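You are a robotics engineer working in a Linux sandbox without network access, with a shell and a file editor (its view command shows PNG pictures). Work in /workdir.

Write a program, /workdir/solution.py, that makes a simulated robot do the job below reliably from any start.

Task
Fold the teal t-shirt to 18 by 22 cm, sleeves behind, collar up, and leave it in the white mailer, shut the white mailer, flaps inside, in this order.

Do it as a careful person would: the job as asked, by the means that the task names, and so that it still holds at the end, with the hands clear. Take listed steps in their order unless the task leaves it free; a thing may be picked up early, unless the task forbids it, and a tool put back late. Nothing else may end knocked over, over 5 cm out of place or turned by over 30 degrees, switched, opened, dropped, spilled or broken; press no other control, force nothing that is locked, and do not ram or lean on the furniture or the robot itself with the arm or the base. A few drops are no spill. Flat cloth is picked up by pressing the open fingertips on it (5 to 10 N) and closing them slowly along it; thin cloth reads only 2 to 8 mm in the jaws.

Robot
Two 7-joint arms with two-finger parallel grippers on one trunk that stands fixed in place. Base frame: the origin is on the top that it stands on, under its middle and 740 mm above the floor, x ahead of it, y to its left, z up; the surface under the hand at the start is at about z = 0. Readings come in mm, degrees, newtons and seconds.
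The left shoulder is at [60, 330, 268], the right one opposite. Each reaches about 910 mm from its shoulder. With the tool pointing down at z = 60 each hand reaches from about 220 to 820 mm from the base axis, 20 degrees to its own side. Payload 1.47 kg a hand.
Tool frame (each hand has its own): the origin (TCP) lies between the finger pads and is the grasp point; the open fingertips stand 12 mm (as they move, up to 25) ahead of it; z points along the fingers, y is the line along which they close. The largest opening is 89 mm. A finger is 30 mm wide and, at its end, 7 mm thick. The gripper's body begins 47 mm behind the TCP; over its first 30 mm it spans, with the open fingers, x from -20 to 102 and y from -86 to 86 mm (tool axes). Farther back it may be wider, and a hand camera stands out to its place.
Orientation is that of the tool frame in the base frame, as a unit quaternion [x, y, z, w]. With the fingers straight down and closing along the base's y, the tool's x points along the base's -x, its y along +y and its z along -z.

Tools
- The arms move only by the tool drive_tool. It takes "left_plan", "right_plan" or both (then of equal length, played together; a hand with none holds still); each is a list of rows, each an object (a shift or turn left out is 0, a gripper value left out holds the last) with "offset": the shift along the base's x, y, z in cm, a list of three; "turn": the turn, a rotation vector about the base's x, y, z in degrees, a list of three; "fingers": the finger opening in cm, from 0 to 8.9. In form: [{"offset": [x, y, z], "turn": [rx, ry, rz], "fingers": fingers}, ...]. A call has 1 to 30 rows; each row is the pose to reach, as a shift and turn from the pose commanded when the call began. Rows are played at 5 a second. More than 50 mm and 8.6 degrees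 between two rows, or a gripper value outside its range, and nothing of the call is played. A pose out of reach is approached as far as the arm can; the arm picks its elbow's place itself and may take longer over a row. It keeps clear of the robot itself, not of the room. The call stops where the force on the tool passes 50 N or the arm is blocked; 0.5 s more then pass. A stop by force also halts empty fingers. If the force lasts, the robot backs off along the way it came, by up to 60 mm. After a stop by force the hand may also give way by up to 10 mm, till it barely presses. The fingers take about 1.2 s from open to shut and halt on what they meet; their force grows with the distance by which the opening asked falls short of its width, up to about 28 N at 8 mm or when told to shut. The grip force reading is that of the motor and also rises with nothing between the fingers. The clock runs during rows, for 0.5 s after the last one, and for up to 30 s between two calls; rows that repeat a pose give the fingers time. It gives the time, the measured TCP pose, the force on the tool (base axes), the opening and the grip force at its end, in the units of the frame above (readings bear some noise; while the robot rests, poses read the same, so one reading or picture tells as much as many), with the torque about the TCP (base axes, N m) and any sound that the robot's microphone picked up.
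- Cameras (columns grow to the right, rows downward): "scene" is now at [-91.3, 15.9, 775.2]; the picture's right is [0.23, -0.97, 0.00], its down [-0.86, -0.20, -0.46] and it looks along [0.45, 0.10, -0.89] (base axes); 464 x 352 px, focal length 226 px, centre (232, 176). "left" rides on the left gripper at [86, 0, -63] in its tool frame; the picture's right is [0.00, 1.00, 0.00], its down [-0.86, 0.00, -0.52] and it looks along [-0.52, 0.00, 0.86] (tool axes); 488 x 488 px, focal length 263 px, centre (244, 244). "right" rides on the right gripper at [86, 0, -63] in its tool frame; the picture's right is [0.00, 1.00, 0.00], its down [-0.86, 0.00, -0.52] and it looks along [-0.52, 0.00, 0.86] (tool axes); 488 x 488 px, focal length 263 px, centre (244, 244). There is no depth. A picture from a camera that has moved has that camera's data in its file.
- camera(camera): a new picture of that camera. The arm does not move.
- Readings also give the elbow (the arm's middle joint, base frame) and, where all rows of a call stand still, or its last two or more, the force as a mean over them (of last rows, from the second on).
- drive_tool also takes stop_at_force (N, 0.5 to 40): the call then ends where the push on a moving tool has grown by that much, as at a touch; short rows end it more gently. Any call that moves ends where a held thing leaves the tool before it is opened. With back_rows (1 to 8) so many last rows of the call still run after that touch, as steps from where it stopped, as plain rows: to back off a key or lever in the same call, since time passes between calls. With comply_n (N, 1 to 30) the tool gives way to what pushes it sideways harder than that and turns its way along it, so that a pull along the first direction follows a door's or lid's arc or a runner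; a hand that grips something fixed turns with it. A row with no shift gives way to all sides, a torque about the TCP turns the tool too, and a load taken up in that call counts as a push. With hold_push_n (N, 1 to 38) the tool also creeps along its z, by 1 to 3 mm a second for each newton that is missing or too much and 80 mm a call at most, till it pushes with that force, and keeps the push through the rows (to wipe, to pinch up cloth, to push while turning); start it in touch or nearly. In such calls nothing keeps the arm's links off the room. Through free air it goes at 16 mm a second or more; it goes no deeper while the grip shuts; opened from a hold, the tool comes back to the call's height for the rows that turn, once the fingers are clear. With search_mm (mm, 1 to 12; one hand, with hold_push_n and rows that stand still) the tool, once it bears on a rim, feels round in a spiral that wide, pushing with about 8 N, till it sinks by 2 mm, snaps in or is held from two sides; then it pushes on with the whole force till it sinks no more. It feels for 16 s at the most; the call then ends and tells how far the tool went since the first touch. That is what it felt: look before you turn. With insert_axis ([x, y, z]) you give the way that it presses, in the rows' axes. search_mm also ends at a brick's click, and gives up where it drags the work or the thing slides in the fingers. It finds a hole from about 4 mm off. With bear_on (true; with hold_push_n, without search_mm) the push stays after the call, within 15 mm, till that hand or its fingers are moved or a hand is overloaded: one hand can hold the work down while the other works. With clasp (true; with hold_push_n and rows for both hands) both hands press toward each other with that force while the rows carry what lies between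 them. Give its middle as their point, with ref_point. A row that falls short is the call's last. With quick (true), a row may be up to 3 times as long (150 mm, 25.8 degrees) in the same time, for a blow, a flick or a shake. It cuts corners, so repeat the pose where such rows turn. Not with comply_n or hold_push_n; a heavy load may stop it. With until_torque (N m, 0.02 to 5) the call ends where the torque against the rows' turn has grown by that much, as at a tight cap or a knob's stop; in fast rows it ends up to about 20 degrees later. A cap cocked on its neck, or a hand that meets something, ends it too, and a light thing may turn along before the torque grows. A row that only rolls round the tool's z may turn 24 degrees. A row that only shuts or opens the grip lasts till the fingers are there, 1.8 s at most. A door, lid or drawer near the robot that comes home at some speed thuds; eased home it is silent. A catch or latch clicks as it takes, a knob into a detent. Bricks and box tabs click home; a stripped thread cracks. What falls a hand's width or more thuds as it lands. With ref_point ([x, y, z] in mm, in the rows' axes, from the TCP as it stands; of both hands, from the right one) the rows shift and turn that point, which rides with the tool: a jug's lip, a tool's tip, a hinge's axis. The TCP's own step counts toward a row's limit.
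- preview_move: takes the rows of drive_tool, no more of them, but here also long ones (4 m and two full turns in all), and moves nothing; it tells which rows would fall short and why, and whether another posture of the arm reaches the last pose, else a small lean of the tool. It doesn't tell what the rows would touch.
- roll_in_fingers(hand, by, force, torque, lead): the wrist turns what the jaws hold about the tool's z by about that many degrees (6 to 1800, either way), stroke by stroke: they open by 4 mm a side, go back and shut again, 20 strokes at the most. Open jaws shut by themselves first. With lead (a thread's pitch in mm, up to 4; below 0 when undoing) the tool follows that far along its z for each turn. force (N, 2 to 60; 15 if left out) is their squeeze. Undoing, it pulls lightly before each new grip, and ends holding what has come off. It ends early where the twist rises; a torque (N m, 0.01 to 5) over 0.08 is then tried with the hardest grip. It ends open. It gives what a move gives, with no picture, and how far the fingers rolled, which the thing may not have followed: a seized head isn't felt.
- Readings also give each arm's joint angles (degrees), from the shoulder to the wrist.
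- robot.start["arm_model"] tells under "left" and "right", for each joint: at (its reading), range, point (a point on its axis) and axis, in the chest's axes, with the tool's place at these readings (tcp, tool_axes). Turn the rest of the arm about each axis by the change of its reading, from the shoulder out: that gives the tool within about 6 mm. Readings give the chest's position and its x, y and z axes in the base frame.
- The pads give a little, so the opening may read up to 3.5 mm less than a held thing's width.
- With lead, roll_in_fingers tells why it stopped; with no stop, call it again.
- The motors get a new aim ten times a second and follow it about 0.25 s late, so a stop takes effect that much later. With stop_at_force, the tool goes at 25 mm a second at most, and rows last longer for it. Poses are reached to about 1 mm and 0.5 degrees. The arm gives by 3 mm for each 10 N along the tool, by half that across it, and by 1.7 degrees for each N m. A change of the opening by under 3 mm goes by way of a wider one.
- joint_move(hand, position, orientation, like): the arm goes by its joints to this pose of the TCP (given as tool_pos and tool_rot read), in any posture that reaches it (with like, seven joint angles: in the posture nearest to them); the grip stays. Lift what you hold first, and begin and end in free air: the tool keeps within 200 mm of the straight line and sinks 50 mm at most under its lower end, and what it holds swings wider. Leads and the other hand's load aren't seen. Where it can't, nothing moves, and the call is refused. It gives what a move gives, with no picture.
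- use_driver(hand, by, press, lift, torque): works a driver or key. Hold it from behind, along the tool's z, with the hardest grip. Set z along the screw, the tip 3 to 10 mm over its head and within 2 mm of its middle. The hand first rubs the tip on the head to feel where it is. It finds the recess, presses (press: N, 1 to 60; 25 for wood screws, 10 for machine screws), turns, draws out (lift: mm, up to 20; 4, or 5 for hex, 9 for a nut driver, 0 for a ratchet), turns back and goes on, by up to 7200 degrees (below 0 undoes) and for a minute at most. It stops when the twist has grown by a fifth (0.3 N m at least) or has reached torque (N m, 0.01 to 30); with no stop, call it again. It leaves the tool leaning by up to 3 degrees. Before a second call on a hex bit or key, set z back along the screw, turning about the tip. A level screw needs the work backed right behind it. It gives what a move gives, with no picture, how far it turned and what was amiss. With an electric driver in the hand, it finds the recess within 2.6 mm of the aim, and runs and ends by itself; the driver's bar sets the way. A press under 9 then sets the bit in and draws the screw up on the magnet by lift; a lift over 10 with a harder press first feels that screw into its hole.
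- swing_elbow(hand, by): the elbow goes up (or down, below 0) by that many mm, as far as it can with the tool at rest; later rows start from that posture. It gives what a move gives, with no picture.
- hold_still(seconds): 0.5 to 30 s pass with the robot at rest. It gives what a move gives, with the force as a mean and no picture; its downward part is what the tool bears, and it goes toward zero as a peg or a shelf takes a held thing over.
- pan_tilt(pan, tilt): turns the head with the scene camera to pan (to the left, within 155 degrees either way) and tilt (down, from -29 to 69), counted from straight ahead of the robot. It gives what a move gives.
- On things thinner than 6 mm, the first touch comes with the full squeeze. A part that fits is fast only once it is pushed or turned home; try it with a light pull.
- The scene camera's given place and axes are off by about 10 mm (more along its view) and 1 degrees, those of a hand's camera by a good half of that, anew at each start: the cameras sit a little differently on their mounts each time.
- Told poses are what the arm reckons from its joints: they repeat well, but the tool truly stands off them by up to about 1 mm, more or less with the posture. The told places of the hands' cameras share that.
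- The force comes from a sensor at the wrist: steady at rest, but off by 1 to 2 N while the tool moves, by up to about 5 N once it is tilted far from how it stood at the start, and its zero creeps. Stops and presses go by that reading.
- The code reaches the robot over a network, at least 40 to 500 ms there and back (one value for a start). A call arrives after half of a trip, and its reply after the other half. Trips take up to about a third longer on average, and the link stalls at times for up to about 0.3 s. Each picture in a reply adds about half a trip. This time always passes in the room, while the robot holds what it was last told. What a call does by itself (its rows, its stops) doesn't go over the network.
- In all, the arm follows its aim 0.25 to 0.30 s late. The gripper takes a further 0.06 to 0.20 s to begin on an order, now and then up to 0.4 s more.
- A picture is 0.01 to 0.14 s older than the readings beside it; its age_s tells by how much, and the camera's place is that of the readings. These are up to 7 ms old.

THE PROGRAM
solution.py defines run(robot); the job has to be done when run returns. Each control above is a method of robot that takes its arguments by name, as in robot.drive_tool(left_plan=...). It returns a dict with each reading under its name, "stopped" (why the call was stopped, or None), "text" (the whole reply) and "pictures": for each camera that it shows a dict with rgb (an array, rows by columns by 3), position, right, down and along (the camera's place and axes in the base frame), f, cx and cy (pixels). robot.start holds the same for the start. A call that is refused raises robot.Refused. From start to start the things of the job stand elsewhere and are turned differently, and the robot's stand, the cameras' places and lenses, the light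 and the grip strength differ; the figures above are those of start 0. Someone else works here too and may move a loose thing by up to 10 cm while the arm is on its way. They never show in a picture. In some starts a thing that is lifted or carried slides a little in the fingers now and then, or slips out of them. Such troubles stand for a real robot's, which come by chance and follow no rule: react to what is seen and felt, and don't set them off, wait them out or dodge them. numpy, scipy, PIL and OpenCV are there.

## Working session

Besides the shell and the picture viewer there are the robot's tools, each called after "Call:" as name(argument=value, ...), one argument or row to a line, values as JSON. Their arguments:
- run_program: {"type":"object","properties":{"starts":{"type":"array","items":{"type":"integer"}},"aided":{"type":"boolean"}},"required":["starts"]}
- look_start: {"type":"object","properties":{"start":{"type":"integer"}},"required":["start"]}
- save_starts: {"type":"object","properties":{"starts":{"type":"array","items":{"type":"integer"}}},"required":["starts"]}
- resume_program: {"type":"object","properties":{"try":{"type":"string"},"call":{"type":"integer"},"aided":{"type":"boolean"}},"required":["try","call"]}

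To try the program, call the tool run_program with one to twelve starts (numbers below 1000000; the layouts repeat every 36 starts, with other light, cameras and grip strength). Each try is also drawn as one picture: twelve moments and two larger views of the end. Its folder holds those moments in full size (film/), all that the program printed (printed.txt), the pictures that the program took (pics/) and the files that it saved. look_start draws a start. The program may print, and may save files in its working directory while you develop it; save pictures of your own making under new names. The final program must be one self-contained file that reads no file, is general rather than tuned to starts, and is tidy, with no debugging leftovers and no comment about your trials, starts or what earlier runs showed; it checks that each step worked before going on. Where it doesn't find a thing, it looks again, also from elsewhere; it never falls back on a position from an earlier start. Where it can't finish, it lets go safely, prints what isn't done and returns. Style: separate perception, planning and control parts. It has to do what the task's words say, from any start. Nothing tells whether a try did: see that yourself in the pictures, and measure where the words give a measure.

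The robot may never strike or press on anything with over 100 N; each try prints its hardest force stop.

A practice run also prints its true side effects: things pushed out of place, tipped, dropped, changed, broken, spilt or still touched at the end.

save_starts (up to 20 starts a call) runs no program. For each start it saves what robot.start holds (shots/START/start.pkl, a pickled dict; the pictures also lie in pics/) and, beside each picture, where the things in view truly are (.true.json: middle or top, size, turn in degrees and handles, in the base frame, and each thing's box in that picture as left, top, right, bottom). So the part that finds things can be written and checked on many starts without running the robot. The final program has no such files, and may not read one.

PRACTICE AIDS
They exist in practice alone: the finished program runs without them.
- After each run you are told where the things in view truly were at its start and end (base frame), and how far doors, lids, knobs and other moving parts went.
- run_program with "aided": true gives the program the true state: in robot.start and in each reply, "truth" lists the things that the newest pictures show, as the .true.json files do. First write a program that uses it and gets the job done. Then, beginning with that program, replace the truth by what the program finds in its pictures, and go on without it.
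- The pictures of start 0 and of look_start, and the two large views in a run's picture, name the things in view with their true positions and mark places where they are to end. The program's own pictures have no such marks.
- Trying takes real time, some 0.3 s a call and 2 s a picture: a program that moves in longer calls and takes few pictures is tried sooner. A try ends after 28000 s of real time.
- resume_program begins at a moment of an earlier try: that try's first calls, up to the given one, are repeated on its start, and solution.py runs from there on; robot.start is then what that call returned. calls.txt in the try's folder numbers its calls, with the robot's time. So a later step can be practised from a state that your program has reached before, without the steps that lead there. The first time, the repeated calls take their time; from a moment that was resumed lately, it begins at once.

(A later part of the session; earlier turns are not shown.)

```bash
cd /workdir; cat src/3_planning.py
```

```text
# ======================================================================== planning: the arms
# A waypoint is (position, orientation, finger opening, least number of rows); None or leaving out keeps a value.

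HANDS = ('left', 'right')
OTHER = {'left': 'right', 'right': 'left'}
SIDE = {'left': 1, 'right': -1}
SHOULDER = {hand: np.array([60., 330. * SIDE[hand], 268.]) for hand in HANDS}
UPPER_ARM, FOREARM, WRIST_OFFSET, HAND_LENGTH = 297., 351., 76., 247.
CAMERA_MOUNT = np.array([86., 0., -63.])
FINGERTIP = np.array([0., 0., 24.])
WIDE, PINCH = 89, 44
SHUT = (None, None, 0)


def down(camera):
    """Fingers straight down, the hand's camera standing out toward the given heading."""
    return frame(-UP, np.r_[direction(camera), 0])


def camera_heading(rot):
    upright = Rot.align_vectors([-UP], [rot.apply(UP)])[0] * rot
    return heading(upright.apply(AHEAD))


def azimuth(hand, p):
    return heading(np.asarray(p)[:2] - SHOULDER[hand][:2])


def within_wrist(hand, p, camera):
    """The nearest camera heading that the wrist can roll to."""
    middle = azimuth(hand, p)
    return middle + np.clip(camera - middle, -160, 160)


def easiest(hand, p, camera, period=360):
    """Of the headings that repeat with the period, the one that takes least roll of the wrist."""
    middle = azimuth(hand, p)
    return middle + wrap((camera - middle) * 360 / period) * period / 360


def posture(hand, pos, rot):
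    """Wrist and elbow for a tool pose, with the arm in one upright plane."""
    z = rot.apply(UP)
    back = pos - HAND_LENGTH * z - SHOULDER[hand]
    out = unit(np.r_[back[:2], 0])
    wrist = back - WRIST_OFFSET * unit(np.cross(z, np.cross(UP, out)))
    d = norm(wrist)
    bend = np.arccos(np.clip((UPPER_ARM ** 2 + d * d - FOREARM ** 2) / (2 * UPPER_ARM * d), -1, 1))
    rise = np.arctan2(wrist[2], wrist @ out) + bend
    return SHOULDER[hand] + wrist, SHOULDER[hand] + UPPER_ARM * (np.cos(rise) * out + np.sin(rise) * UP)


def spheres(hand, pos, rot):
    """Centres and radii of spheres that cover the arm."""
    wrist, elbow = posture(hand, pos, rot)
    outer = SIDE[hand] * unit(np.cross(UP, wrist - SHOULDER[hand]))
    gripper = [[0, 0, 0], [10, -55, -70], [10, 55, -70], [75, 0, -70], [0, 0, -120], [0, 0, -180], [0, 0, -247]]
    centres = [*(pos + rot.apply(gripper)), wrist - 18 * outer, wrist + 40 * outer + 0.2 * (elbow - wrist),
               *(wrist + np.array([[0.45], [0.7], [1.0]]) * (elbow - wrist)), (elbow + SHOULDER[hand]) / 2]
    return np.array(centres), np.array([25, 35, 35, 35, 45, 45, 45, 45, 45, 70, 80, 75, 75])


def gap(a, b):
    return (norm(a[0][:, None] - b[0]) - a[1][:, None] - b[1]).min()


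def reaching(hand, pos, camera, axis=None):
    """The most upright tool orientation, leaning about the given axis, with which the arm reaches pos at ease."""
    pos = np.asarray(pos, float)
    axis = np.cross(pos - SHOULDER[hand], UP) if axis is None else axis
    options = []
    for lean in sorted(np.arange(-85, 86, 2.5), key=abs):
        rot = spin(axis, lean) * down(camera)
        wrist, elbow = posture(hand, pos, rot)
        d = norm(wrist - SHOULDER[hand])
        strain = max(d - 610, 0) + max(165 - d, 0) + max(-25 - elbow[0], 0)
        if strain == 0:
            return rot
        options.append((strain, rot))
    return min(options, key=lambda option: option[0])[1]


def eased(hand, pos, rot):
    """The orientation, leant inward as far as it takes to keep the elbow from swinging out behind the robot."""
    axis = np.cross(UP, pos - SHOULDER[hand])
    for lean in range(60):
        leant = spin(axis, lean) * rot
        if posture(hand, pos, leant)[1][0] > -40:
            return leant
    return rot


def at(hand, pos, camera=None, opening=None, rows=None, axis=None):
    """A waypoint with the fingers as nearly straight down as the arm allows; the camera faces outward if not given."""
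    camera = within_wrist(hand, pos, 90 * SIDE[hand] if camera is None else camera)
    return np.array(pos, float), reaching(hand, pos, camera, axis), opening, rows


def swing(hand, start, goal, n=4):
    """Waypoints from start to goal that keep the hand on an arc round its shoulder."""
    def polar(pos, rot):
        angle = azimuth(hand, pos)
        return np.array([norm((pos - SHOULDER[hand])[:2]), angle, pos[2], wrap(camera_heading(rot) - angle)])

    way = [start]
    for radius, angle, z, roll in np.linspace(polar(*start[:2]), polar(*goal[:2]), n + 1)[1:-1]:
        way.append(at(hand, [*(SHOULDER[hand][:2] + radius * direction(angle)), z], angle + roll, goal[2]))
    return way + [goal]


def interleave(ways):
    """(clearance, ways) with one hand delayed as far as it takes to keep the arms apart."""
    bodies = {hand: [spheres(hand, *pose[:2]) for pose in ways[hand]] for hand in HANDS}
    n = len(ways['left']) - 1
    options = []
    for delay in sorted(range(-n, n + 1), key=abs):
        steps = np.clip(np.arange(1, n + abs(delay) + 1)[:, None] - np.maximum([delay, -delay], 0), 0, n)
        room = min(gap(bodies['left'][i], bodies['right'][j]) for i, j in steps[:-1])
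        options.append((min(room, 90) - 3 * abs(delay), steps))
    room, steps = max(options, key=lambda option: option[0])
    return room, {hand: [ways[hand][i] for i in steps[:, k]] for k, hand in enumerate(HANDS)}


def plan_route(start, goals):
    """Waypoints for both hands through free air; where the direct way is tight, by way of an arm's own side."""
    def leg(a, b):
        return interleave({h: [a[h]] * 5 if a[h] is b[h] else swing(h, a[h], b[h]) for h in HANDS})

    ends = {**start, **goals}
    room, route = leg(start, ends)
    for hand in goals:
        if room < 40:
            via = {**ends, hand: at(hand, [390, 250 * SIDE[hand], 300], 30 * SIDE[hand])}
            first, second = leg(start, via), leg(via, ends)
            if min(first[0], second[0]) - 20 > room:
                room, route = min(first[0], second[0]) - 20, {h: first[1][h] + second[1][h] for h in HANDS}
    return route


def between(a, b, part):
    return a[0] + (b[0] - a[0]) * part, Rot.from_rotvec((b[1] * a[1].inv()).as_rotvec() * part) * a[1]


def rows_needed(a, b, step, turn):
    return int(np.ceil(max(norm(b[0] - a[0]) / step, np.degrees((b[1] * a[1].inv()).magnitude()) / turn, 1) - 1e-6))


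def plan_rows(start, routes, may_lean, step, turn):
    """(position, orientation, opening) for each row and hand, the hands passing their waypoints together."""
    now, rows = {hand: start[hand] for hand in routes}, {hand: [] for hand in routes}
    for i in range(max(map(len, routes.values()))):
        n, begin, goal, opening = 1, now, {}, {}
        for hand, route in routes.items():
            pos, rot, opening[hand], least = (*(route[i] if i < len(route) else ()), *[None] * 4)[:4]
            goal[hand] = now[hand][0] if pos is None else np.array(pos, float), now[hand][1] if rot is None else rot
            n = max(n, least or 1, rows_needed(now[hand], goal[hand], step, turn))
        for k in range(1, n + 1):
            aim = {hand: between(begin[hand], goal[hand], k / n) for hand in routes}
            aim = {hand: (pos, eased(hand, pos, rot) if may_lean else rot) for hand, (pos, rot) in aim.items()}
            m = max(rows_needed(now[hand], aim[hand], 1.01 * step, 1.02 * turn) for hand in routes)
            for hand in routes:
                rows[hand] += [(*between(now[hand], aim[hand], j / m), opening[hand]) for j in range(1, m + 1)]
            now = aim
    return rows


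def viewpoint(y, turn=0):
    """The right hand's pose for a picture of the table from above."""
    rot = spin(UP, turn) * spin(ACROSS, -10) * down(0)
    return np.array([370., y, 480]) - rot.apply(CAMERA_MOUNT), rot, WIDE


def pinch_pose(hand, p, camera, deeper):
    """The pose in which the open fingertips press cloth on the table at p."""
    rot = reaching(hand, [*p, 25], camera, down(camera).apply(ACROSS))
    corner_dip = 15 * abs(rot.apply(AHEAD)[2])
    return np.array([*p, corner_dip + 0.5 - deeper]) - 23 * rot.apply(UP), rot


# ======================================================================== planning: the shirt

STRIP_WIDTH = FOLDED[0] - 16  # the strip widens again as it is folded in half
HALF_FOLD = FOLDED[1] + 13  # the fold takes up cloth as it rounds off
IN_FINGERS = 22  # cloth that a pinch gathers up
HALF_SPAN = 58  # two hands side by side


def far_tip(points, root, inset):
    """A pinch point at the tip that is farthest from the root, and the heading of that tip."""
    expect(len(points), 'no tip of the shirt is in reach')
    tip = points[np.argmax(norm(points - root))]
    out = unit(tip - points[norm(points - tip) < 45].mean(0))
    return tip - inset * out, heading(out)


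def in_left_reach(points, table_end):
    left, right = (norm(points - SHOULDER[hand][:2]) for hand in HANDS)
    return points[(left > 230) & (left < 700) & (right > 150) & (norm(points) > 130) & (points[:, 0] < table_end - 10)]


def hem_hold(cloth, ends, table_end):
    """Pinch points on the corners by the given ends of the hem and the length of cloth between them, or None."""
    if ends is None or not all(len(cloth.near(end, 60)) for end in ends):
        return None
    middle = np.mean(ends, 0)
    inward = turn2(unit(ends[1] - ends[0]), 90)
    root = middle + 110 * inward * np.sign((cloth.points.mean(0) - middle) @ inward)
    points = [far_tip(cloth.near(end, 90), root, 22)[0] for end in ends]
    apart = norm(points[0] - points[1])
    if 190 < apart < 330 and all(110 < p[0] < table_end - 6 for p in points):
        return points, min(apart + 20, norm(HEM[0] - HEM[1]) - 35)
    return None


def on_shoulder(lie, cloth, q):
    """A pinch point by the point q of a shoulder's edge, or None if the fold hides it or doubles it with cloth."""
    out = unit([np.sign(q[0]) * 0.5, -0.87])
    flat, p, way = lie.spread(q - 20 * out), lie.place(q), turn2(out, lie.angle)
    if abs(lie.depth(flat)) > 45 and PATTERN_FIELD(lie.on_pattern(lie.mirror(flat))[None])[0] < 15:
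        return None
    if lie.depth(flat) < 0:
        way = way - 2 * (way @ lie.normal) * lie.normal
    t = np.arange(-30., 31)
    inside = cloth.field(p + t[:, None] * way) < 0
    return p + (t[np.argmin(inside)] - 15) * way if inside[0] and not inside[-1] else None


def shoulder_hold(lie, cloth, table_end):
    """Pinch points on both shoulders and the length of cloth between them, or None."""
    points, on_pattern = [], []
    for side in (1, -1):
        for u in (120, 100, 140, 80, 165):
            q = np.array([side * u, np.interp(u, *HALF[2:5].T)])
            p = on_shoulder(lie, cloth, q)
            if p is not None and p[0] < table_end - 10:
                points.append(p)
                on_pattern.append(q - [side * 8, -13])
                break
    return (points, norm(on_pattern[0] - on_pattern[1])) if len(points) == 2 else None


def next_hold(cloth, laid, history, table_end):
    """By what to take the shirt next, and the hold. Hem and shoulders take turns: each lay straightens the other end."""
    hem = history[-2:] != ['hem'] * 2 and hem_hold(cloth, laid.spread(HEM) if laid else find_hem(cloth), table_end)
    if hem and not laid:
        return 'hem', hem
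    lie = history[-1:] != ['shoulders'] and (fit_lie(cloth) or laid)
    shoulders = lie and shoulder_hold(lie, cloth, table_end)
    return ('shoulders', shoulders) if shoulders else ('hem', hem) if hem else ('tips', None)


def ready_to_fold(lie, cloth, table_end, slack):
    """Whether the shirt lies flat on its face, its hem toward the robot and within reach of both hands."""
    hem = lie.spread(HEM.mean(0))
    return (not cloth.shows_print and missing_area(lie, cloth, table_end) < slack and abs(wrap(lie.angle - 90)) < 15
            and 95 < hem[0] < table_end - 315 and abs(hem[1] + 20) < 70)


def pair_at(centre, turn, span, cameras):
    """Waypoints for the two hands, the span apart on a line that is turned from across."""
    half = np.r_[direction(90 + turn), 0] * span / 2
    return {hand: at(hand, centre + SIDE[hand] * half, cameras[hand] + turn) for hand in HANDS}


def pair_routes(pairs):
    return {hand: [pair[hand] for pair in pairs] for hand in HANDS}


def lay_routes(span, z, cameras, length, nearest):
    """Swing the hanging shirt out and draw it back over the table, the held edge ending near the robot."""
    y = {'left': min(122, span / 2 - 15)}
    y['right'] = y['left'] - span
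    end = np.interp(y['right'], [-300, -250, -175], [245, 215, nearest])
    way = (535, z), (535, 0.72 * length), (end + 190, 95), (end + 70, 48), (end, 38)
    return {hand: [at(hand, [x, y[hand], z], cameras[hand], axis=ACROSS if x < 400 else None) for x, z in way]
            for hand in HANDS}


def arc(hand, start, end, camera, height, end_height):
    """Waypoints that carry a pinch over a crease."""
    return [at(hand, [*(start + (end - start) * (1 - np.cos(t)) / 2), z + height * np.sin(t)], camera,
               axis=down(camera).apply(ACROSS))
            for t, z in np.linspace([0, 28], [np.pi, end_height], 13)[1:]]


def plan_side_fold(lie, cloth, side, second, inset):
    """Pinch spots on a sleeve and the hem's corner, the arcs that fold that side in, and the way they go."""
    out = turn2(np.array([side, 0.]), lie.angle)
    camera = wrap(2 * (heading(out) + 90)) / 2
    sleeve = max((140, 125, 155, 170), key=lambda v: cloth.side_edge(lie, v, side) - 0.3 * abs(v - 140))
    near = 'left' if out[1] > 0 else 'right'
    spots, arcs = {}, {}
    for hand, v in (near, sleeve), (OTHER[near], cloth.end_edge(lie, side * 120) - 28):
        u = cloth.side_edge(lie, v, side) - inset
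        crease, creep = STRIP_WIDTH / 2, 3 if second else 8
        if second:
            crease += np.clip(crease - cloth.side_edge(lie, v, -side), -15, 15)
        held = u - IN_FINGERS
        start, end = lie.spread([[side * u, v], [side * (2 * (crease + creep) - held), v]])
        spots[hand] = start, camera
        arcs[hand] = arc(hand, start, end, camera, 0.75 * max(held - crease - 12, 10), 38)
    return spots, arcs, -out


def plan_half_fold(lie, cloth, inset):
    """Pinch spots on the strip's hem, the arcs that bring it to the collar, and the way they go."""
    way = turn2(np.array([0, -1.]), lie.angle)
    spots, arcs = {}, {}
    for hand in HANDS:
        u = SIDE[hand] * HALF_SPAN
        v = cloth.end_edge(lie, u) - inset
        v -= max(125 - lie.spread([u, v])[0], 0)
        held = v - IN_FINGERS
        start, end = lie.spread([[u, v], [u, 2 * HALF_FOLD - held + 23]])
        camera = within_wrist(hand, start, 90 * SIDE[hand] + heading(way))
        spots[hand] = start, camera
        arcs[hand] = arc(hand, start, end, camera, 0.8 * (held - HALF_FOLD), 46)
    return spots, arcs, way


def plan_turn_over(lie, cloth, inset):
    """Pinch spots on the fold, and the routes that hang the stack from it and lay it down on its other face."""
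    middle = (cloth.side_edge(lie, HALF_FOLD - 50, 1) - cloth.side_edge(lie, HALF_FOLD - 50, -1)) / 2
    turn, cameras = lie.angle - 90, {hand: 90 * SIDE[hand] for hand in HANDS}
    spots = {}
    for hand in HANDS:
        u = middle + SIDE[hand] * HALF_SPAN
        spots[hand] = lie.spread([u, cloth.end_edge(lie, u) - inset]), cameras[hand] + turn
    x, y = (spots['left'][0] + spots['right'][0]) / 2
    y_end = np.clip(y, -60, 20)
    rise = [(x + 3, y, 90, turn), (x + 18, y, 180, turn), (x + 18, y, 240, turn), (x - 25, y_end, 285, 0)]
    lay = [(x, y_end, z, 0) for x, z in ((250, 285), (242, 232), (265, 205), (330, 160), (395, 100), (444, 42))]
    return spots, pair_routes([pair_at(np.array(pose[:3]), pose[3], 2 * HALF_SPAN, cameras) for pose in rise + lay])


# ======================================================================== planning: the mailer

LOADING_PLACE = Mailer(355, 325, 0)
STACK_X = -4  # off the front wall, to leave room for the tuck flap
LAG = 7  # of the stack's heading behind the hand that draws it round
WORK_ANGLE = 14  # of the lid while its flaps are bent
TUCK_Y = -65


def parking_place(table_left):
    """Where the mailer leaves most room for folding and still stands on the table."""
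    return Mailer(365, np.clip(table_left - 112, 433, 450), -5)


def over_mailer(mailer, side):
    """The left hand's pose for a picture into the mailer from one of its sides."""
    pos = mailer.point(70, 40 * side, 380)
    return at('left', [max(pos[0], 380), *pos[1:]], mailer.turn + 90 * side, WIDE)


def wall_grip(mailer, z):
    return mailer.point(Mailer.FRONT, 0, z), down(mailer.turn + 90)


def drag_route(grip, stack_heading, mailer):
    """Waypoints that draw the stack round by its fold until it points at the mailer's near wall."""
    lever = 125
    start, end = grip - lever * direction(stack_heading), mailer.point(STACK_X, -365, 0)[:2]
    route = []
    for part in np.linspace(0, 1, 9)[1:]:
        angle = stack_heading + (mailer.turn + 90 - stack_heading) * part
        pivot = start + (end - start) * [np.sin(part * np.pi / 2), 1 - np.cos(part * np.pi / 2)]
        route.append(at('right', [*(pivot + lever * direction(angle)), 36], angle - 90 + LAG * part))
    return route


def loading_route(mailer, length):
    """Waypoints that draw the stack over the near wall and lay it in the middle of the mailer."""
    end = np.clip(length, 210, 225) / 2 - 19
    route = []
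    for Y, z, lean in ((-215, 60, 5), (-175, 100, 10), (-120, 105, 14), (-50, 85, 14),
                       (end - 60, 62, 14), (end - 20, 38, 14), (end, 22, 14)):
        tip = mailer.point(STACK_X, Y, z)
        rot = spin(mailer.Y, lean) * reaching('right', tip + 20 * UP, mailer.turn + LAG, mailer.X)
        route.append((tip - 22 * rot.apply(UP), rot))
    return route


def backstop(mailer):
    """Waypoints that set the left hand's fingertips behind the far wall, so that the mailer cannot slide away."""
    rot = spin(mailer.X, -60) * down(mailer.turn)
    pos = mailer.point(STACK_X, Mailer.SIDE + 9, 38) - rot.apply(FINGERTIP)
    return [at('left', mailer.point(90, 220, 300), mailer.turn, 0), (pos + 40 * mailer.Y + 90 * UP, rot),
            (pos + 25 * mailer.Y,), (pos, rot, None, 2)]


def unpacking_point(cloth, mailer):
    """A pinch point well within the cloth and clear of the mailer's walls."""
    X, Y = mailer.local(cloth.points).T
    points = cloth.points[(abs(X - 10) < 35) & ((abs(Y) < 70) | (Y < -Mailer.SIDE - 80))]
    expect(len(points), 'the shirt is out of reach on the mailer')
    return points[np.argmin(cloth.field(points))]


def beside_lid(mailer, hand, angle, lean):
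    """An orientation that points at the lid's edge from the hand's own side, with a finger for each face."""
    way = mailer.lid_axes(angle)[0]
    c, s = direction(lean)
    return frame(-SIDE[hand] * c * mailer.Y - s * way, -SIDE[hand] * way)


def lid_clamp(mailer, angle):
    """The right hand's pose on the near wing and the lid."""
    return mailer.on_lid(angle, 140, -Mailer.WING - 5), beside_lid(mailer, 'right', angle, 12)


def tuck_pinch(mailer, angle):
    """The left hand's pose with the tuck flap pinched flat on the lid."""
    return mailer.on_lid(angle, Mailer.LID - 21, TUCK_Y, 3.5), frame(-mailer.lid_axes(angle)[0], mailer.Y)


class Flap:
    """Poses with which the left hand bends a flap of the lid over and lays it flat on the lid's inner face."""

    def __init__(self, crease, out, inner, clamp_rot, flat_rot, inset, angle):
        self.crease, self.out, self.inner, self.flat_rot, self.angle = crease, out, inner, flat_rot, angle
        self.clamp = crease + inset * out - clamp_rot.apply(FINGERTIP), clamp_rot
        self.flat = crease - 43 * out + 3.5 * inner - flat_rot.apply(FINGERTIP), flat_rot

    def turned(self, angle, back=0):
        turn = spin(np.cross(self.out, self.inner), angle)
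        rot = turn * self.clamp[1]
        return self.crease + turn.apply(self.clamp[0] - self.crease) - back * rot.apply(UP), rot

    def bend(self):
        """Turn the clamped flap over, ease it back to where it stays by itself and let it go."""
        rest = 8 * np.ceil(self.angle / 16)
        angles = [*np.arange(8, self.angle, 8), *np.arange(self.angle, rest - 1, -8)]
        return [self.turned(angle) for angle in angles] + [(None, None, 24), (*self.turned(rest, 60), None, 2)]

    def flatten(self):
        """Slide over the half-bent flap with one finger, the other passing behind the lid."""
        return [(self.crease + out * self.out + (inner - 28.5) * self.inner - 23 * self.flat_rot.apply(UP),
                 self.flat_rot, 50) for out, inner in ((55, 32), (22, 32), (0, 36), (-20, 34), (-35, 27), (-43, 23))]


def far_wing(mailer):
    rots = [beside_lid(mailer, 'left', WORK_ANGLE, lean) for lean in (25, 15)]
    return Flap(mailer.on_lid(WORK_ANGLE, 150, Mailer.WING), mailer.Y, mailer.lid_axes(WORK_ANGLE)[1], *rots, 18, 120)


def tuck_flap(mailer):
    rot = tuck_pinch(mailer, WORK_ANGLE)[1]
    return Flap(mailer.on_lid(WORK_ANGLE, Mailer.LID, TUCK_Y), *mailer.lid_axes(WORK_ANGLE), rot, rot, 14, 96)


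def near_wing_push(mailer, lid_angle, wing_angle, radius=34, clear=0):
    """The pose in which the right hand's shut fingertips hold the near wing bent by an angle."""
    rot, inner = beside_lid(mailer, 'right', WORK_ANGLE, 12), mailer.lid_axes(lid_angle)[1]
    c, s = direction(wing_angle)
    along, face = -c * mailer.Y + s * inner, s * mailer.Y + c * inner
    tip = mailer.on_lid(lid_angle, 150, -Mailer.WING) + radius * along - (7 * abs(c) + 1.5 + clear) * face
    return tip - rot.apply(FINGERTIP), rot


def lid_press(mailer, angle, clear=0):
    """The pose in which the right hand's shut fingertips bear on the outside of the lid."""
    rot = frame(0.9 * mailer.Y - 0.42 * UP, UP)
    return mailer.on_lid(angle, 140, -112, -10 - clear) - rot.apply(FINGERTIP), rot
```

```bash
cd /workdir; cat src/4_control.py
```

```text
# ======================================================================== control

class Arms:
    """Plays waypoints on the robot and keeps track of the commanded poses."""

    def __init__(self, robot):
        self.robot, self.reading, self.pose = robot, robot.start, {}
        self.may_lean = True
        self.sync(HANDS)

    def measured(self, hand):
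        return np.array(self.reading[hand + '_tool_pos'], float), Rot.from_quat(self.reading[hand + '_tool_rot'])

    def sync(self, hands):
        self.pose.update({hand: self.measured(hand) for hand in hands})

    def pos(self, hand):
        return self.pose[hand][0]

    def opening(self, hand):
        return self.reading[hand + '_opening']

    def holds(self, hand):
        return 1.2 < self.opening(hand) < 25

    def look(self, camera):
        return self.robot.camera(camera=camera)['pictures'][camera]

    def wait(self, seconds):
        self.reading = self.robot.hold_still(seconds=float(np.clip(seconds, 0.5, 30)))

    def move(self, step=45, quick=False, touch=None, **routes):
        """Play the hands' waypoints. With touch (N), tell whether a push ended the move; any other stop is a setback."""
        options = {'quick': True} if quick else {'stop_at_force': touch} if touch else {}
        rows = plan_rows(self.pose, routes, self.may_lean, *((90, 17) if quick else (step, 8.3)))
        for first in range(0, max(map(len, rows.values())), 30):
            part = {hand: rows[hand][first:first + 30] for hand in rows}
            plans = {hand + '_plan': [self.row(hand, *row) for row in part[hand]] for hand in part}
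            self.reading = self.robot.drive_tool(**plans, **options)
            if self.reading['stopped']:
                self.sync(part)
                expect(touch, self.reading['stopped'])
                return True
            self.pose.update({hand: part[hand][-1][:2] for hand in part})
            self.sync([hand for hand in part if rows_needed(self.pose[hand], self.measured(hand), 15, 6) > 1])
        return False

    def row(self, hand, pos, rot, opening):
        row = {'offset': ((pos - self.pos(hand)) / 10).tolist(),
               'turn': (rot * self.pose[hand][1].inv()).as_rotvec(degrees=True).tolist()}
        return row if opening is None else {**row, 'fingers': opening / 10}

    def route(self, **goals):
        return plan_route({hand: (*self.pose[hand], None) for hand in HANDS}, goals)

    def travel(self, quick=False, **goals):
        self.move(quick=quick, **self.route(**goals))

    def repose(self, hand, pos, rot):
        """Go by the joints to a pose, into the upright posture that the planning reckons with."""
        way = azimuth(hand, pos)
        like = [-SIDE[hand] * way, -20, 0, 105, 0, 90, SIDE[hand] * wrap(camera_heading(rot) - way)]
        self.reading = self.robot.joint_move(hand=hand, position=[float(v) for v in pos],
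                                             orientation=rot.as_quat().tolist(), like=[float(v) for v in like])
        self.sync([hand])

    def settle(self):
        """Undo the twist that long moves leave in an upper arm."""
        for hand in HANDS:
            if abs(self.reading[hand + '_joint angles'][2]) > 25:
                with suppress(self.robot.Refused):
                    self.repose(hand, *self.pose[hand])

    def pinch(self, spots, deeper=0, **others):
        """Pinch up cloth at (point, camera heading) for each hand; other hands go to their goals on the way."""
        poses = {hand: pinch_pose(hand, *spot, deeper) for hand, spot in spots.items()}
        routes = self.route(**others, **{hand: (pos + 100 * UP, rot, PINCH) for hand, (pos, rot) in poses.items()})
        for hand, (pos, _) in poses.items():
            routes[hand] += [(pos + z * UP, None, PINCH, rows) for z, rows in ((25, 2), (5, 1), (0, 2))]
        self.move(**routes)
        self.move(**{hand: [SHUT] for hand in spots})
        if not all(self.holds(hand) for hand in spots):
            self.let_go(hands=spots)
            raise MissedGrip('the fingers caught no cloth')

    def carry(self, step=45, **routes):
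        """A move after which the hands have to hold what they held before."""
        holding = [hand for hand in routes if self.holds(hand)]
        self.move(step=step, **routes)
        expect(all(self.holds(hand) for hand in holding), 'it slipped out of the fingers')

    def stretch(self, room):
        """Draw the hands apart until the cloth between them is taut; gives a span at which it hangs just slack."""
        self.move(touch=2.0, **{hand: [(self.pos(hand) + SIDE[hand] * room * ACROSS,)] for hand in HANDS})
        expect(all(self.holds(hand) for hand in HANDS), 'the shirt slipped out of the fingers')
        return self.pos('left')[1] - self.pos('right')[1] - 16

    def let_go(self, sweep=(0, 0), hands=HANDS):
        """Open, brush the pinched edge out along the sweep and rise."""
        ends = {hand: self.pos(hand) + [*sweep, 0] for hand in hands}
        self.move(**{hand: [(None, None, PINCH), (end, None, None, 2), (end + 45 * (UP - self.pose[hand][1].apply(UP)),)]
                     for hand, end in ends.items()})

    def put_down(self):
        """Lower to the table whatever the hands carry, and let go of it."""
        routes = {}
        for hand in HANDS:
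            (x, y, z), rot = self.pose[hand]
            if self.opening(hand) < 25 and z > 135:
                camera = easiest(hand, (x, y), camera_heading(rot))
                routes[hand] = [at(hand, [np.clip(x, 280, 400), y, z], camera), at(hand, [300, y, 90], camera)]
        if routes:
            with suppress(Setback):
                self.move(**routes)
        low = [hand for hand in HANDS if self.pos(hand)[2] < 150 or self.opening(hand) < 25]
        if low:
            self.let_go(hands=low)

    def back_off(self, distance=110):
        """Open the hands and draw them back along their fingers."""
        self.move(step=30, **{hand: [(None, None, 70), (pos - distance * rot.apply(UP),)]
                              for hand, (pos, rot) in self.pose.items()})
```

```bash
cd /workdir; cat src/5_job.py
```

```text
# ======================================================================== the job

class Job:
    ROUNDS = 3

    def __init__(self, robot):
        self.arms = Arms(robot)
        self.mailer = self.parking = self.table_end = self.camera_error = None
        self.to_do = ['fold the shirt', 'lay it in the mailer', 'shut the mailer']

    # ---------------------------------------------------------------- looking

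    def get_ready(self):
        """Bring the arms into their working postures and find the mailer and the table's edges."""
        arms = self.arms
        arms.move(quick=True, **{hand: [(np.maximum(arms.pos(hand), [400, -np.inf, z]), None, WIDE)]
                                 for hand, z in (('left', 400), ('right', 340))})
        arms.repose('right', [330, -100, 380], down(0))
        arms.repose('left', [440, 380, 400], down(0))
        arms.robot.pan_tilt(pan=10, tilt=52)
        pic = arms.look('left')
        self.table_end, table_left = table_edges(pic)
        self.parking = parking_place(table_left)
        self.mailer = fit_mailer(pic, Mailer(*arms.pos('left')[:2] - [110, 0], 0)) or self.search_mailer()

    def search_mailer(self):
        for y in (380, 270, 490):
            self.arms.travel(left=at('left', [450, y, 420], 0, WIDE))
            mailer = fit_mailer(self.arms.look('left'), Mailer(330, y, 0))
            if mailer:
                return mailer
        raise Setback('the mailer is not to be seen')

    def view_mailer(self, side=1):
        """Look into the mailer from right above it; gives the picture."""
        for _ in range(4):
            guess = self.mailer
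            self.arms.travel(quick=True, left=over_mailer(guess, side), right=at('right', [400, 0, 400], -70, WIDE))
            pic = self.arms.look('left')
            self.mailer = fit_mailer(pic, guess) or self.search_mailer()
            if self.mailer.distance(guess) < 45:
                return pic
        raise Setback('the place of the mailer is not clear')

    def measure_mailer(self):
        """The mean of two views from opposite sides, in which the camera's own errors cancel."""
        for _ in range(3):
            self.view_mailer(-1)
            first = self.mailer
            self.view_mailer(1)
            if first.distance(self.mailer) < 40:
                return Mailer(*(first.centre + self.mailer.centre) / 2, (first.turn + self.mailer.turn) / 2)
        raise Setback('the place of the mailer is not clear')

    def survey(self, height=4):
        """The shirt on the table, seen from above."""
        for y in (-40, -200, 90):
            goals = {'right': viewpoint(y)}
            if self.mailer.distance(LOADING_PLACE) > 50:
                goals['left'] = at('left', [420, 250 + max(y, 0), 320 + max(y, 0)], 60, PINCH)
            self.arms.travel(**goals)
            self.arms.settle()
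            pic = self.arms.look('right')
            if self.camera_error is None and len(Cloth(pic).near(pic['position'][:2], 60)):
                self.camera_error = camera_error(pic, self.opposite_view(y))
            if self.camera_error is not None:
                pic = {**pic, 'position': pic['position'] - self.camera_error}
            cloth = Cloth(pic, height)
            if cloth.found:
                self.table_end = table_edges(pic)[0]
                return cloth
        raise Setback('the shirt is not to be seen')

    def opposite_view(self, y):
        self.arms.repose('right', *viewpoint(y, 180)[:2])
        pic = self.arms.look('right')
        self.arms.repose('right', *viewpoint(y)[:2])
        return pic

    # ---------------------------------------------------------------- making room

    def slide_mailer(self, place):
        """Slide the mailer to a place by its front wall."""
        arms = self.arms
        for _ in range(5):
            self.view_mailer()
            if self.mailer.distance(place) < 22:
                return
            with suppress(Setback):
                self.grip_and_slide(place)
            arms.move(left=[(None, None, PINCH), (arms.pos('left') * [1, 1, 0] + 300 * UP,)])
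        raise Setback('the mailer could not be moved')

    def grip_and_slide(self, place):
        arms, mailer = self.arms, self.mailer
        before = arms.look('right')
        arms.move(left=[(*wall_grip(mailer, 250), 60), wall_grip(mailer, 120), wall_grip(mailer, 92)])
        expect(not arms.move(touch=8, left=[wall_grip(mailer, Mailer.HEIGHT)]), 'the fingers met the wall')
        arms.move(left=[SHUT])
        expect(1.2 < arms.opening('left') < 8, 'the fingers missed the wall')
        expect(seen_shift(before, arms.look('right'), mailer, (-135, 135), (-215, -95)) < 25, 'the mailer has moved')
        arms.carry(step=30, left=[wall_grip(place, Mailer.HEIGHT)])
        self.mailer = place

    # ---------------------------------------------------------------- spreading the shirt

    def spread(self):
        """Hang the shirt up and lay it down until it lies flat on its face; each way to hold it leads to a better."""
        laid, history = None, []
        for cycle in range(14):
            cloth = self.survey()
            lie = laid and refit(laid, cloth, self.table_end)
            if lie and ready_to_fold(lie, cloth, self.table_end, 1000 + 400 * cycle):
                return centred(lie, cloth, BODY_ROWS), cloth
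            part, hold = next_hold(cloth, lie, history, self.table_end)
            history.append(part)
            laid = None
            try:
                if part == 'hem':
                    laid = self.lay_by_hem(*hold)
                elif part == 'shoulders':
                    cameras = self.hang(*hold)
                    self.lay(self.arms.stretch(45), cameras, 420, 125, 25)
                else:
                    self.lay_by_tips(cloth, history[-2:] == ['tips'] * 2)
            except Setback:
                self.arms.put_down()
        raise Setback('the shirt would not lie flat')

    def lay_by_tips(self, cloth, again):
        """Trail the shirt out by one tip, take the far one too, and lay it down stretched between them."""
        arms = self.arms
        root = cloth.points.mean(0) - [500 if again else 0, 0]
        p, way = far_tip(in_left_reach(cloth.points, self.table_end), root, 22)
        arms.pinch({'left': (p, within_wrist('left', p, easiest('left', p, way)))},
                   right=at('right', [360, -540, 330], -90, PINCH))
        top, end = np.array([350., -290, 530]), np.array([370., 120, 150])
        trail = (([max(p[0], 300), p[1], 200], 30), ([350, (p[1] + top[1]) / 2, 400],), (top,),
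                 (top + [0, 15, -40], None, None, 2), ((top + end) / 2 - 20 * UP, None, None, 6),
                 (end, None, None, 6), ([390, 200, 140],))
        arms.carry(left=[at('left', *waypoint) for waypoint in trail],
                   right=[()] * 5 + [at('right', [370, -300, 300], -90, WIDE), at('right', [370, -220, 270])])
        for deeper in (0, 2):
            p, way = far_tip(Cloth(arms.look('right')).points, arms.pos('left')[:2], 18 + 4 * deeper)
            with suppress(MissedGrip):
                arms.pinch({'right': (p, within_wrist('right', p, np.clip(wrap(way + 90), -45, 45) - 90))}, deeper)
                break
            arms.travel(right=at('right', [370, -220, 270], opening=WIDE))
        expect(arms.holds('right'), 'the far tip of the shirt was missed')
        arms.carry(left=[at('left', [390, 160, 260], 70), at('left', [400, 110, 400], 70)],
                   right=[at('right', [380, -200, 230], -70), at('right', [400, -280, 400], -70)])
        self.lay(arms.stretch(70), {'left': 70, 'right': -70}, 310, 170, 0)

    def lay_by_hem(self, points, length):
        """Lay the shirt on the face that hangs toward the robot, which has to be the printed one; gives its lie."""
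        arms = self.arms
        cameras = self.hang(points, length)
        span = arms.stretch(45)
        if not shows_print(arms.look('scene')):
            cameras = self.hang(self.change_hands(span, cameras), span + 10)
            span = arms.stretch(45)
        x, y = self.lay(span, cameras, 420, 155, 25)
        return Lie(x - 40 + HEM[0, 1] - MIDDLE[1], y, 90)

    def hang(self, points, length):
        """Pinch two points and hang the shirt from them; gives the headings of the hands' cameras."""
        left, right = sorted(points, key=lambda p: -p[1])
        turn = wrap(heading(left - right) - 90)
        spots, cameras = {}, {}
        for hand, p in zip(HANDS, (left, right)):
            outward = abs(90 * SIDE[hand] + turn - azimuth(hand, p)) < 185
            cameras[hand] = SIDE[hand] * (70 if outward else -110)
            spots[hand] = p, within_wrist(hand, p, SIDE[hand] * (90 if outward else -90) + turn)
        self.arms.pinch(spots)
        middle, goal, span = (left + right) / 2, np.array([400., -25]), length - 20
        slack = max(span - norm(left - right), 0)
        self.arms.carry(**pair_routes([
            pair_at(np.r_[middle + (goal - middle) * part, z], turn * rest, span - slack * rest, cameras)
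            for part, rest, z in ((0.25, 1, 120), (0.7, 0.8, 260), (1, 0.4, 380), (1, 0, 480))]))
        return cameras

    def change_hands(self, span, cameras):
        """Lay the held edge down end-on to the robot; gives points by which each hand takes the other's corner."""
        arms = self.arms
        way = (360, 10, 460, -45), (335, 50, 410, -90), (335, 50, 230, -90), (335, -20, 80, -90), (335, -70, 36, -90)
        arms.carry(**pair_routes([pair_at(np.array(pose[:3]), pose[3], span, cameras) for pose in way]))
        far, near = arms.pos('left')[:2], arms.pos('right')[:2]
        arms.let_go()
        arms.move(left=[at('left', [440, 120, 170], 0), at('left', [270, 90, 170], 0)],
                  right=[at('right', [290, -160, 170], -50), at('right', [440, -170, 170], 0)])
        return near + [4, 0.1], far - [4, 0.1]

    def lay(self, span, cameras, length, nearest, sweep):
        """Lay down what hangs from both hands; gives the middle of the held edge."""
        arms = self.arms
        arms.carry(step=40, **lay_routes(span, arms.pos('left')[2], cameras, length, nearest))
        middle = (arms.pos('left') + arms.pos('right'))[:2] / 2
        arms.let_go((-sweep, 0))
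        return middle

    # ---------------------------------------------------------------- folding

    def grip_for(self, plan, cloth):
        """Pinch where the plan says, after a miss again with a new look and farther in; gives the rest of the plan."""
        for miss in range(3):
            spots, *rest = plan(cloth, 6 * miss)
            with suppress(MissedGrip):
                self.arms.pinch(spots, miss)
                return rest
            cloth = self.survey()
        raise Setback('the fingers caught no cloth')

    def fold_side(self, lie, cloth, side, second):
        arcs, way = self.grip_for(lambda seen, more: plan_side_fold(lie, seen, side, second, 12 + more), cloth)
        self.arms.carry(**arcs)
        self.arms.let_go(25 * way)
        return self.survey()

    def fold(self, tolerance):
        """Fold both sides and then the hem onto the shirt's back, and turn the stack collar up."""
        arms = self.arms
        lie, cloth = self.spread()
        cloth = self.fold_side(lie, cloth, 1, False)
        lie = refit(lie, cloth, self.table_end, 60)
        expect(all(abs(cloth.side_edge(lie, v, 1) - STRIP_WIDTH / 2) < 35 for v in STRIP_ROWS),
               'the first side did not stay folded')
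        cloth = self.fold_side(lie, cloth, -1, True)
        lie = centred(lie, cloth, STRIP_ROWS)
        expect(all(abs(2 * cloth.side_edge(lie, v, -1) / STRIP_WIDTH - 1) < 2 * tolerance for v in STRIP_ROWS),
               'the strip is not of the right width')
        arcs, way = self.grip_for(lambda seen, more: plan_half_fold(lie, seen, 15 + more), cloth)
        arms.carry(**arcs)
        arms.let_go(15 * way)
        cloth = self.survey(12)
        expect(abs(cloth.end_edge(lie, 0) - HALF_FOLD) < 45, 'the hem did not stay folded')
        routes, = self.grip_for(lambda seen, more: plan_turn_over(lie, seen, 17 + more), cloth)
        arms.carry(step=27, **routes)
        arms.let_go((10, 0))
        cloth = self.survey(15)
        Stack(cloth, 0).check(tolerance)
        expect(cloth.shows_print, 'the folded shirt does not show its front')

    # ---------------------------------------------------------------- packing

    def pack(self, tolerance):
        """Draw the stack by its fold over the mailer's near wall."""
        arms = self.arms
        self.slide_mailer(LOADING_PLACE)
        mailer = self.measure_mailer()
        before = self.mailer

        def plan(seen, more):
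            found = Stack(seen, 0)
            return {'right': (found.end - (18 + more) * direction(found.heading), found.heading - 90)}, found

        stack, = self.grip_for(plan, self.survey(15))
        arms.carry(step=25, right=drag_route(arms.pos('right')[:2], stack.heading, mailer))
        self.mailer = fit_mailer(arms.look('left'), before) or before
        if self.mailer.distance(before) > 20:
            mailer = mailer.moved(before, self.mailer)
            way = camera_heading(arms.pose['right'][1]) + 90 - LAG
            arms.carry(step=25, right=drag_route(arms.pos('right')[:2], way, mailer))
        stop = backstop(mailer)
        arms.move(left=stop)
        arms.carry(step=20, right=loading_route(mailer, stack.size[1]))
        pos = arms.pos('right')
        arms.move(step=25, right=[(None, None, PINCH), (pos + [0, 4, 25],), (pos + [25, -10, 110],)])
        arms.move(right=[at('right', mailer.point(80, -150, 260), 0, WIDE), at('right', [400, 0, 330], -30)],
                  left=stop[1::-1])
        pic = self.view_mailer(-1)
        within, astride = cloth_at_mailer(pic, self.mailer)
        expect(within > 15000 and astride < 300, 'the shirt is not all in the mailer')
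        Stack(Cloth(pic, 18), self.mailer.turn + 90).check(tolerance)

    def unpack(self):
        """Bring back to the table a shirt that has come to lie in the mailer or over its wall."""
        arms = self.arms
        for _ in range(3):
            pic = self.view_mailer()
            if sum(cloth_at_mailer(pic, self.mailer)) < 300:
                return
            p = unpacking_point(Cloth(pic, 10), self.mailer)
            with suppress(Setback):
                arms.pinch({'right': (p, self.mailer.turn - 90)}, left=at('left', [500, 560, 380], 60, WIDE))
                arms.carry(right=[at('right', pos, -45) for pos in ([p[0] + 20, p[1], 200], [400, 60, 430], [370, -120, 400])])
            arms.put_down()
        raise Setback('the shirt could not be taken out of the mailer')

    def fold_and_pack(self):
        for attempt in range(1, self.ROUNDS + 1):
            tolerance = 0.13 if attempt < self.ROUNDS else 0.2
            try:
                self.slide_mailer(self.parking)
                self.fold(tolerance)
                self.to_do = ['lay the shirt in the mailer', 'shut the mailer']
                self.pack(tolerance)
                self.to_do = ['shut the mailer']
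                return
            except Setback as trouble:
                self.arms.put_down()
                if attempt == self.ROUNDS:
                    raise
                print('Folding anew, as', trouble)
                self.to_do = ['fold the shirt', 'lay it in the mailer', 'shut the mailer']
                self.unpack()

    # ---------------------------------------------------------------- shutting the mailer

    def take_lid(self):
        """Clamp the near wing and the lid with the right hand; gives the mailer's place as it is then."""
        arms = self.arms
        for _ in range(3):
            self.slide_mailer(LOADING_PLACE)
            mailer = self.measure_mailer()
            before = self.mailer
            arms.settle()
            pos, rot = lid_clamp(mailer, 0)
            ready = at('right', mailer.point(60, -430, 300), mailer.turn + 60, 40)
            arms.move(right=[at('right', [400, -60, 350], 0, 40), ready, (pos - 110 * rot.apply(UP), rot)])
            with suppress(Setback):
                arms.move(step=30, right=[(pos, rot), SHUT])
                self.mailer = fit_mailer(arms.look('left'), before) or before
                if arms.holds('right') and self.mailer.distance(before) < 12:
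                    return mailer.moved(before, self.mailer)
            arms.move(right=[(None, None, 40), (pos - 110 * rot.apply(UP),), ready])
        raise Setback('the lid could not be taken hold of')

    def bend_flat(self, flap):
        arms = self.arms
        arms.move(step=30, left=[(*flap.turned(0, 70), 38), flap.clamp, SHUT])
        expect(arms.holds('left'), 'the fingers missed a flap')
        arms.move(left=flap.bend())
        for _ in range(2):
            with suppress(Setback):
                arms.move(step=15, left=flap.flatten())
                arms.move(left=[(*flap.flat, 0), (*SHUT, 4)])
                if 5.5 < arms.opening('left') < 14:
                    return
            self.release_flat(flap.flat, flap.out, flap.inner)
        raise Setback('a flap would not bend')

    def release_flat(self, pose, out, inner):
        """Open round a flap that springs back, and draw the fingers off past it."""
        pos, rot = pose
        self.arms.move(step=25, left=[(pos + 36 * inner, rot, 86, 5), (pos + 36 * inner + 85 * out,)])

    def lower_lid(self, mailer):
        """Lower the lid by its tuck flap while the right hand keeps the near wing bent, until the wings are inside."""
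        arms = self.arms

        def lowering(start, end, wing):
            angles = np.linspace(start, end, 10)[1:]
            return {'left': [tuck_pinch(mailer, angle) for angle in angles],
                    'right': [near_wing_push(mailer, angle, wing) for angle in angles]}

        def push(*how):
            return near_wing_push(mailer, WORK_ANGLE, *how)

        arms.move(step=25, right=[(None, None, 20), push(0, 70, -7), (*push(0, 70, 14), 0), push(0, 34, 12)])
        arms.move(step=12, right=[push(*how) for how in ((0,), (20, 37), (40, 41), (60, 40), (80, 36), (95,))])
        for wing in (110, 125):
            arms.move(step=6, right=[push(wing)])
            if not arms.move(touch=12, **lowering(WORK_ANGLE, 50, wing)):
                arms.move(step=25, right=[(arms.pos('right') - 55 * mailer.Y,)])
                expect(not arms.move(touch=12, left=[tuck_pinch(mailer, angle) for angle in (54, 58, 62)]), 'the lid jams')
                expect(arms.holds('left'), 'the lid slipped out of the fingers')
                return
            arms.move(**lowering(mailer.lid_angle(arms.pos('left')), WORK_ANGLE, 95))
        raise Setback('a wing stands on the wall')

    def press_home(self, mailer):
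        """Press the lid down on the rim and see that it stays there."""
        arms = self.arms
        arms.move(step=10, right=[lid_press(mailer, angle) for angle in (66, 70)])
        for hold in (1, 4, 10):
            arms.move(touch=20, right=[lid_press(mailer, angle) for angle in np.linspace(73, 91, 7)])
            arms.wait(hold)
            home = arms.pos('right')[2] < lid_press(mailer, 88)[0][2]
            pressed = arms.look('left')
            arms.move(step=25, right=[lid_press(mailer, 90, 60)])
            arms.wait(2)
            if home and seen_shift(pressed, arms.look('left'), mailer, (-60, 100), (-70, 110)) < 5:
                return
        raise Setback('the lid does not stay down')

    def shut(self):
        """Bend the far wing and the tuck flap over, lower the lid with the near wing bent, and press it home."""
        arms = self.arms
        mailer = self.take_lid()
        arms.may_lean = False
        wing, tuck = far_wing(mailer), tuck_flap(mailer)
        arms.carry(right=[lid_clamp(mailer, angle) for angle in (5, 10, WORK_ANGLE)],
                   left=[(), (), (mailer.point(60, 180, 430), down(mailer.turn + 70), 38), wing.turned(0, 80)])
        self.bend_flat(wing)
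        self.release_flat(wing.flat, wing.out, wing.inner)
        arms.move(left=[(mailer.on_lid(WORK_ANGLE, 330, 200, 30), tuck.flat_rot, 38), tuck.turned(0, 70)])
        self.bend_flat(tuck)
        set_at = arms.reading['time_s'] + 20  # card keeps more of a bend the longer it is held
        self.lower_lid(mailer)
        above, rot = lid_press(mailer, 62, 40)
        arms.move(step=25, right=[(above - 60 * mailer.Y, rot), (above, rot), lid_press(mailer, 62)])
        arms.wait(set_at - arms.reading['time_s'])
        self.release_flat(tuck_pinch(mailer, 62), *mailer.lid_axes(62))
        arms.move(left=[at('left', mailer.point(150, 50, 290), mailer.turn + 15, WIDE)])
        self.press_home(mailer)
        self.to_do = []


def run(robot):
    job = Job(robot)
    try:
        job.get_ready()
        job.fold_and_pack()
        job.shut()
        print('The shirt lies folded in the shut mailer.')
    except (Setback, robot.Refused) as trouble:
        print('Not done: %s (%s).' % (', '.join(job.to_do), trouble))
    with suppress(Setback, robot.Refused):
        job.arms.back_off()
```

```bash
cd /workdir; ls runs/025_start36 | head -30; ls runs/025_start36/pics | tail -6; cat runs/025_start36/printed.txt | tail; ls dev; cat dev/trace.py; cat dev/final.py
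```

```text
calls.txt
film
film.png
log.txt
p01_left_get_ready.pkl
p02_left_view_mailer.pkl
p03_right_grip_and_slide.pkl
p04_right_grip_and_slide.pkl
p05_left_view_mailer.pkl
p06_right_survey.pkl
p07_right_lay_by_tips.pkl
p08_right_survey.pkl
p09_right_opposite_view.pkl
p10_scene_lay_by_hem.pkl
p11_right_survey.pkl
p12_right_survey.pkl
p13_scene_lay_by_hem.pkl
p14_right_survey.pkl
p15_right_survey.pkl
p16_right_survey.pkl
p17_right_survey.pkl
p18_right_survey.pkl
p19_left_view_mailer.pkl
p20_right_grip_and_slide.pkl
p21_right_grip_and_slide.pkl
p22_left_view_mailer.pkl
p23_left_view_mailer.pkl
p24_left_view_mailer.pkl
p25_right_survey.pkl
p26_left_pack.pkl
157_left.json
157_left.png
185_left.json
185_left.png
188_left.json
188_left.png
The shirt lies folded in the shut mailer.
base.py
base2.py
boxfit.py
c1.py
c2.py
c3.py
c4.py
c4lib.py
cl.sh
clear.py
core.py
core_v1.py
dbg.py
e1.py
e2.py
e3.py
e4.py
e5.py
e6.py
e7.py
e8.py
e9.py
final.py
fit.py
holds.py
inbox.py
kin.py
lg.sh
mbase.py
mk.sh
ml.py
mock.py
mock2.py
mont.py
obs.py
pm.py
rect.py
res.sh
seam.py
seam2.py
stages.py
sw.py
tbox.py
tfit.py
them.py
trace.py
util.py
x1.py
x2.py
x3.py
x4.py
y1.py
y2.py
y3.py
y4.py
zoom.py
zoom2.py


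# ---- development trace (not part of the final file)
import time, pickle, sys
T0 = time.time(); REC = []; LOG = open('log.txt', 'w'); NP = [0]; TRUTH = {}
def log(*a): print(*a, file=LOG, flush=True)
def i3(v): return ','.join('%.0f' % x for x in v)
def caller():
    f = sys._getframe(2); names = []
    while f and len(names) < 2:
        if f.f_code.co_name not in ('move', 'carry', 'travel', '_move', '_capped', '_look', '_w', 'look', '<lambda>'): names.append(f.f_code.co_name)
        f = f.f_back
    return '<'.join(names)
def brief(r, tag=''):
    log('%s t%.0f %s' % (tag, r['time_s'], (r['stopped'] or '')[:90]), *['%s %s F%s o%.1f' % (h[0].upper(), i3(r[h + '_tool_pos']), i3(r[h + '_force']), r[h + '_opening']) for h in HANDS], 'real%.0f' % (time.time() - T0))
    REC.append({k: v for k, v in r.items() if k not in ('pictures', 'truth')}); pickle.dump(REC, open('rec.pkl', 'wb'))
    for l in r['text'].split('\n'):
        if 'reach' in l or 'leant' in l: log('   !!', l[:200])
def _wrap_all():
    move, look, repose = Arms.move, Arms.look, Arms.repose
    def _move(self, *a, **k):
        tag = caller()
        try: return move(self, *a, **k)
        finally: brief(self.reading, tag)
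    def _repose(self, *a):
        repose(self, *a); brief(self.reading, 'joint')
    def _look(self, cam):
        tag = caller().split('<')[0]; r = self.robot.camera(camera=cam); NP[0] += 1
        for t in r.get('truth') or []: TRUTH[t['name']] = t
        s = [t for t in r.get('truth') or [] if 'shirt' in t['name']]
        m = {t['name'].replace('white mailer', '').strip(): t for t in r.get('truth') or [] if 'mailer' in t['name']}
        log('PIC', NP[0], cam, tag, *(['|'.join(i3(c) for c in s[0]['own_corners']), 'neck', i3(s[0]['neck']), 'top', s[0]['top_z']] if s and tag == 'survey' else []),
            *['%s %.0f' % (k, m[k]['now']) for k in ('lid', 'tuck flap', 'left lid wing', 'right lid wing') if k in m and abs(m[k]['now']) > 1], *(['box', i3(m['']['centre'][:2]), m['']['yaw'] - 90] if '' in m else []))
        pickle.dump({'pic': r['pictures'][cam], 'truth': r.get('truth')}, open('p%02d_%s_%s.pkl' % (NP[0], cam, tag), 'wb'))
        return r['pictures'][cam]
    Arms.move, Arms.look, Arms.repose = _move, _look, _repose
    def show(name, text):
        f = globals()[name]
        def _w(*a, **k):
            r = f(*a, **k); log('   =', name, text(r, *a)); return r
        globals()[name] = _w
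    show('fit_mailer', lambda r, *a: r and '%s %.1f' % (i3(r.centre), r.turn))
    show('fit_lie', lambda r, c: (r and '%s %.0f' % (i3(r.centre), r.angle), c.shows_print))
    show('find_hem', lambda r, *a: r is not None and ' '.join(map(i3, r))); show('hem_hold', lambda r, *a: r and '%s %s %.0f' % (i3(r[0][0]), i3(r[0][1]), r[1]))
    show('missing_area', lambda r, *a: r); show('shows_print', lambda r, *a: r); show('seen_shift', lambda r, *a: r)
    show('cloth_at_mailer', lambda r, *a: i3(r))
    show('refit', lambda r, *a: '%s %.0f' % (i3(r.centre), r.angle))
    rows = lambda lie, c: ' '.join('%d:%.0f/%.0f' % (v, c.side_edge(lie, v, 1), c.side_edge(lie, v, -1)) for v in (100, 140, 220, 300, 360)) + ' end %.0f' % c.end_edge(lie, 0)
    show('plan_side_fold', lambda r, lie, c, *a: rows(lie, c)); show('plan_half_fold', lambda r, lie, c, *a: rows(lie, c))
    show('plan_turn_over', lambda r, lie, c, *a: 'end %.0f w %.0f' % (c.end_edge(lie, 0), c.side_edge(lie, 170, 1) + c.side_edge(lie, 170, -1)))
    init, fail = Stack.__init__, Setback.__init__
    def _init(self, *a):
        init(self, *a); log('   = STACK', i3(self.size), 'at', i3(self.centre), 'h%.0f fill %.2f' % (self.heading, self.cloth.area / self.size.prod()), self.cloth.shows_print)
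    def _fail(self, *a):
        fail(self, *a); log('SETBACK', *a)
    Stack.__init__, Setback.__init__ = _init, _fail
_wrap_all()
"""last look into the mailer of each run, rectified: final.py out cols rundirs..."""
import sys,glob,json,pickle,numpy as np,cv2
sys.path.insert(0,'/workdir/dev')
from PIL import Image
ns={}; exec(open('/workdir/src/1_geometry.py').read()+open('/workdir/src/2_perception.py').read(),ns)
class m: pass
for k,v in ns.items():
    if not k.startswith('__'): setattr(m,k,staticmethod(v) if callable(v) and not isinstance(v,type) else v)
def pic(f):
    j=json.load(open(f[:-4]+'.json')); p={k:(np.array(v,float) if isinstance(v,list) else v) for k,v in j.items()}; p['rgb']=np.array(Image.open(f).convert('RGB')); return p
ims=[]
for run in sys.argv[3:]:
    got={}
    for f in sorted(glob.glob(run+'/pics/*_left.png'))[::-1]:
        p=pic(f)
        if abs(p['position'][2]-443)>25 or abs(p['along'][0])>.25: continue
        side=int(np.sign(p['along'][1]))
        if side in got: continue
        mm=m.fit_mailer(p,m.Mailer(355,325,0))
        if mm and m.cloth_at_mailer(p,mm)[0]>12000: got[side]=p,mm
        if len(got)==2: break
    if not got: print(run,'no view'); continue
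    S=[m.Stack(m.Cloth(p,18),90) for p,mm in got.values()]; size=np.mean([s.size for s in S],0)
    p,mm=got.get(1) or got[-1]
    X,Y=np.meshgrid(np.arange(150,-150,-.75),np.arange(170,-170,-.75),indexing='ij')
    im=np.ascontiguousarray(np.clip(255*(m.resample(p,mm.point(X,Y,18),p['rgb'])/255)**.7,0,255).astype(np.uint8))
    t='%s %.0f x %.0f h%.0f'%(run.split('/')[-1],*size,np.mean([s.heading for s in S])); print(t,[s.size.round().tolist() for s in S])
    cv2.putText(im,t,(3,16),0,.6,(255,0,0),1); ims.append(im)
n=int(sys.argv[2])
while len(ims)%n: ims.append(ims[0]*0)
cv2.imwrite(sys.argv[1],np.vstack([np.hstack(ims[i:i+n]) for i in range(0,len(ims),n)])[...,::-1])
```

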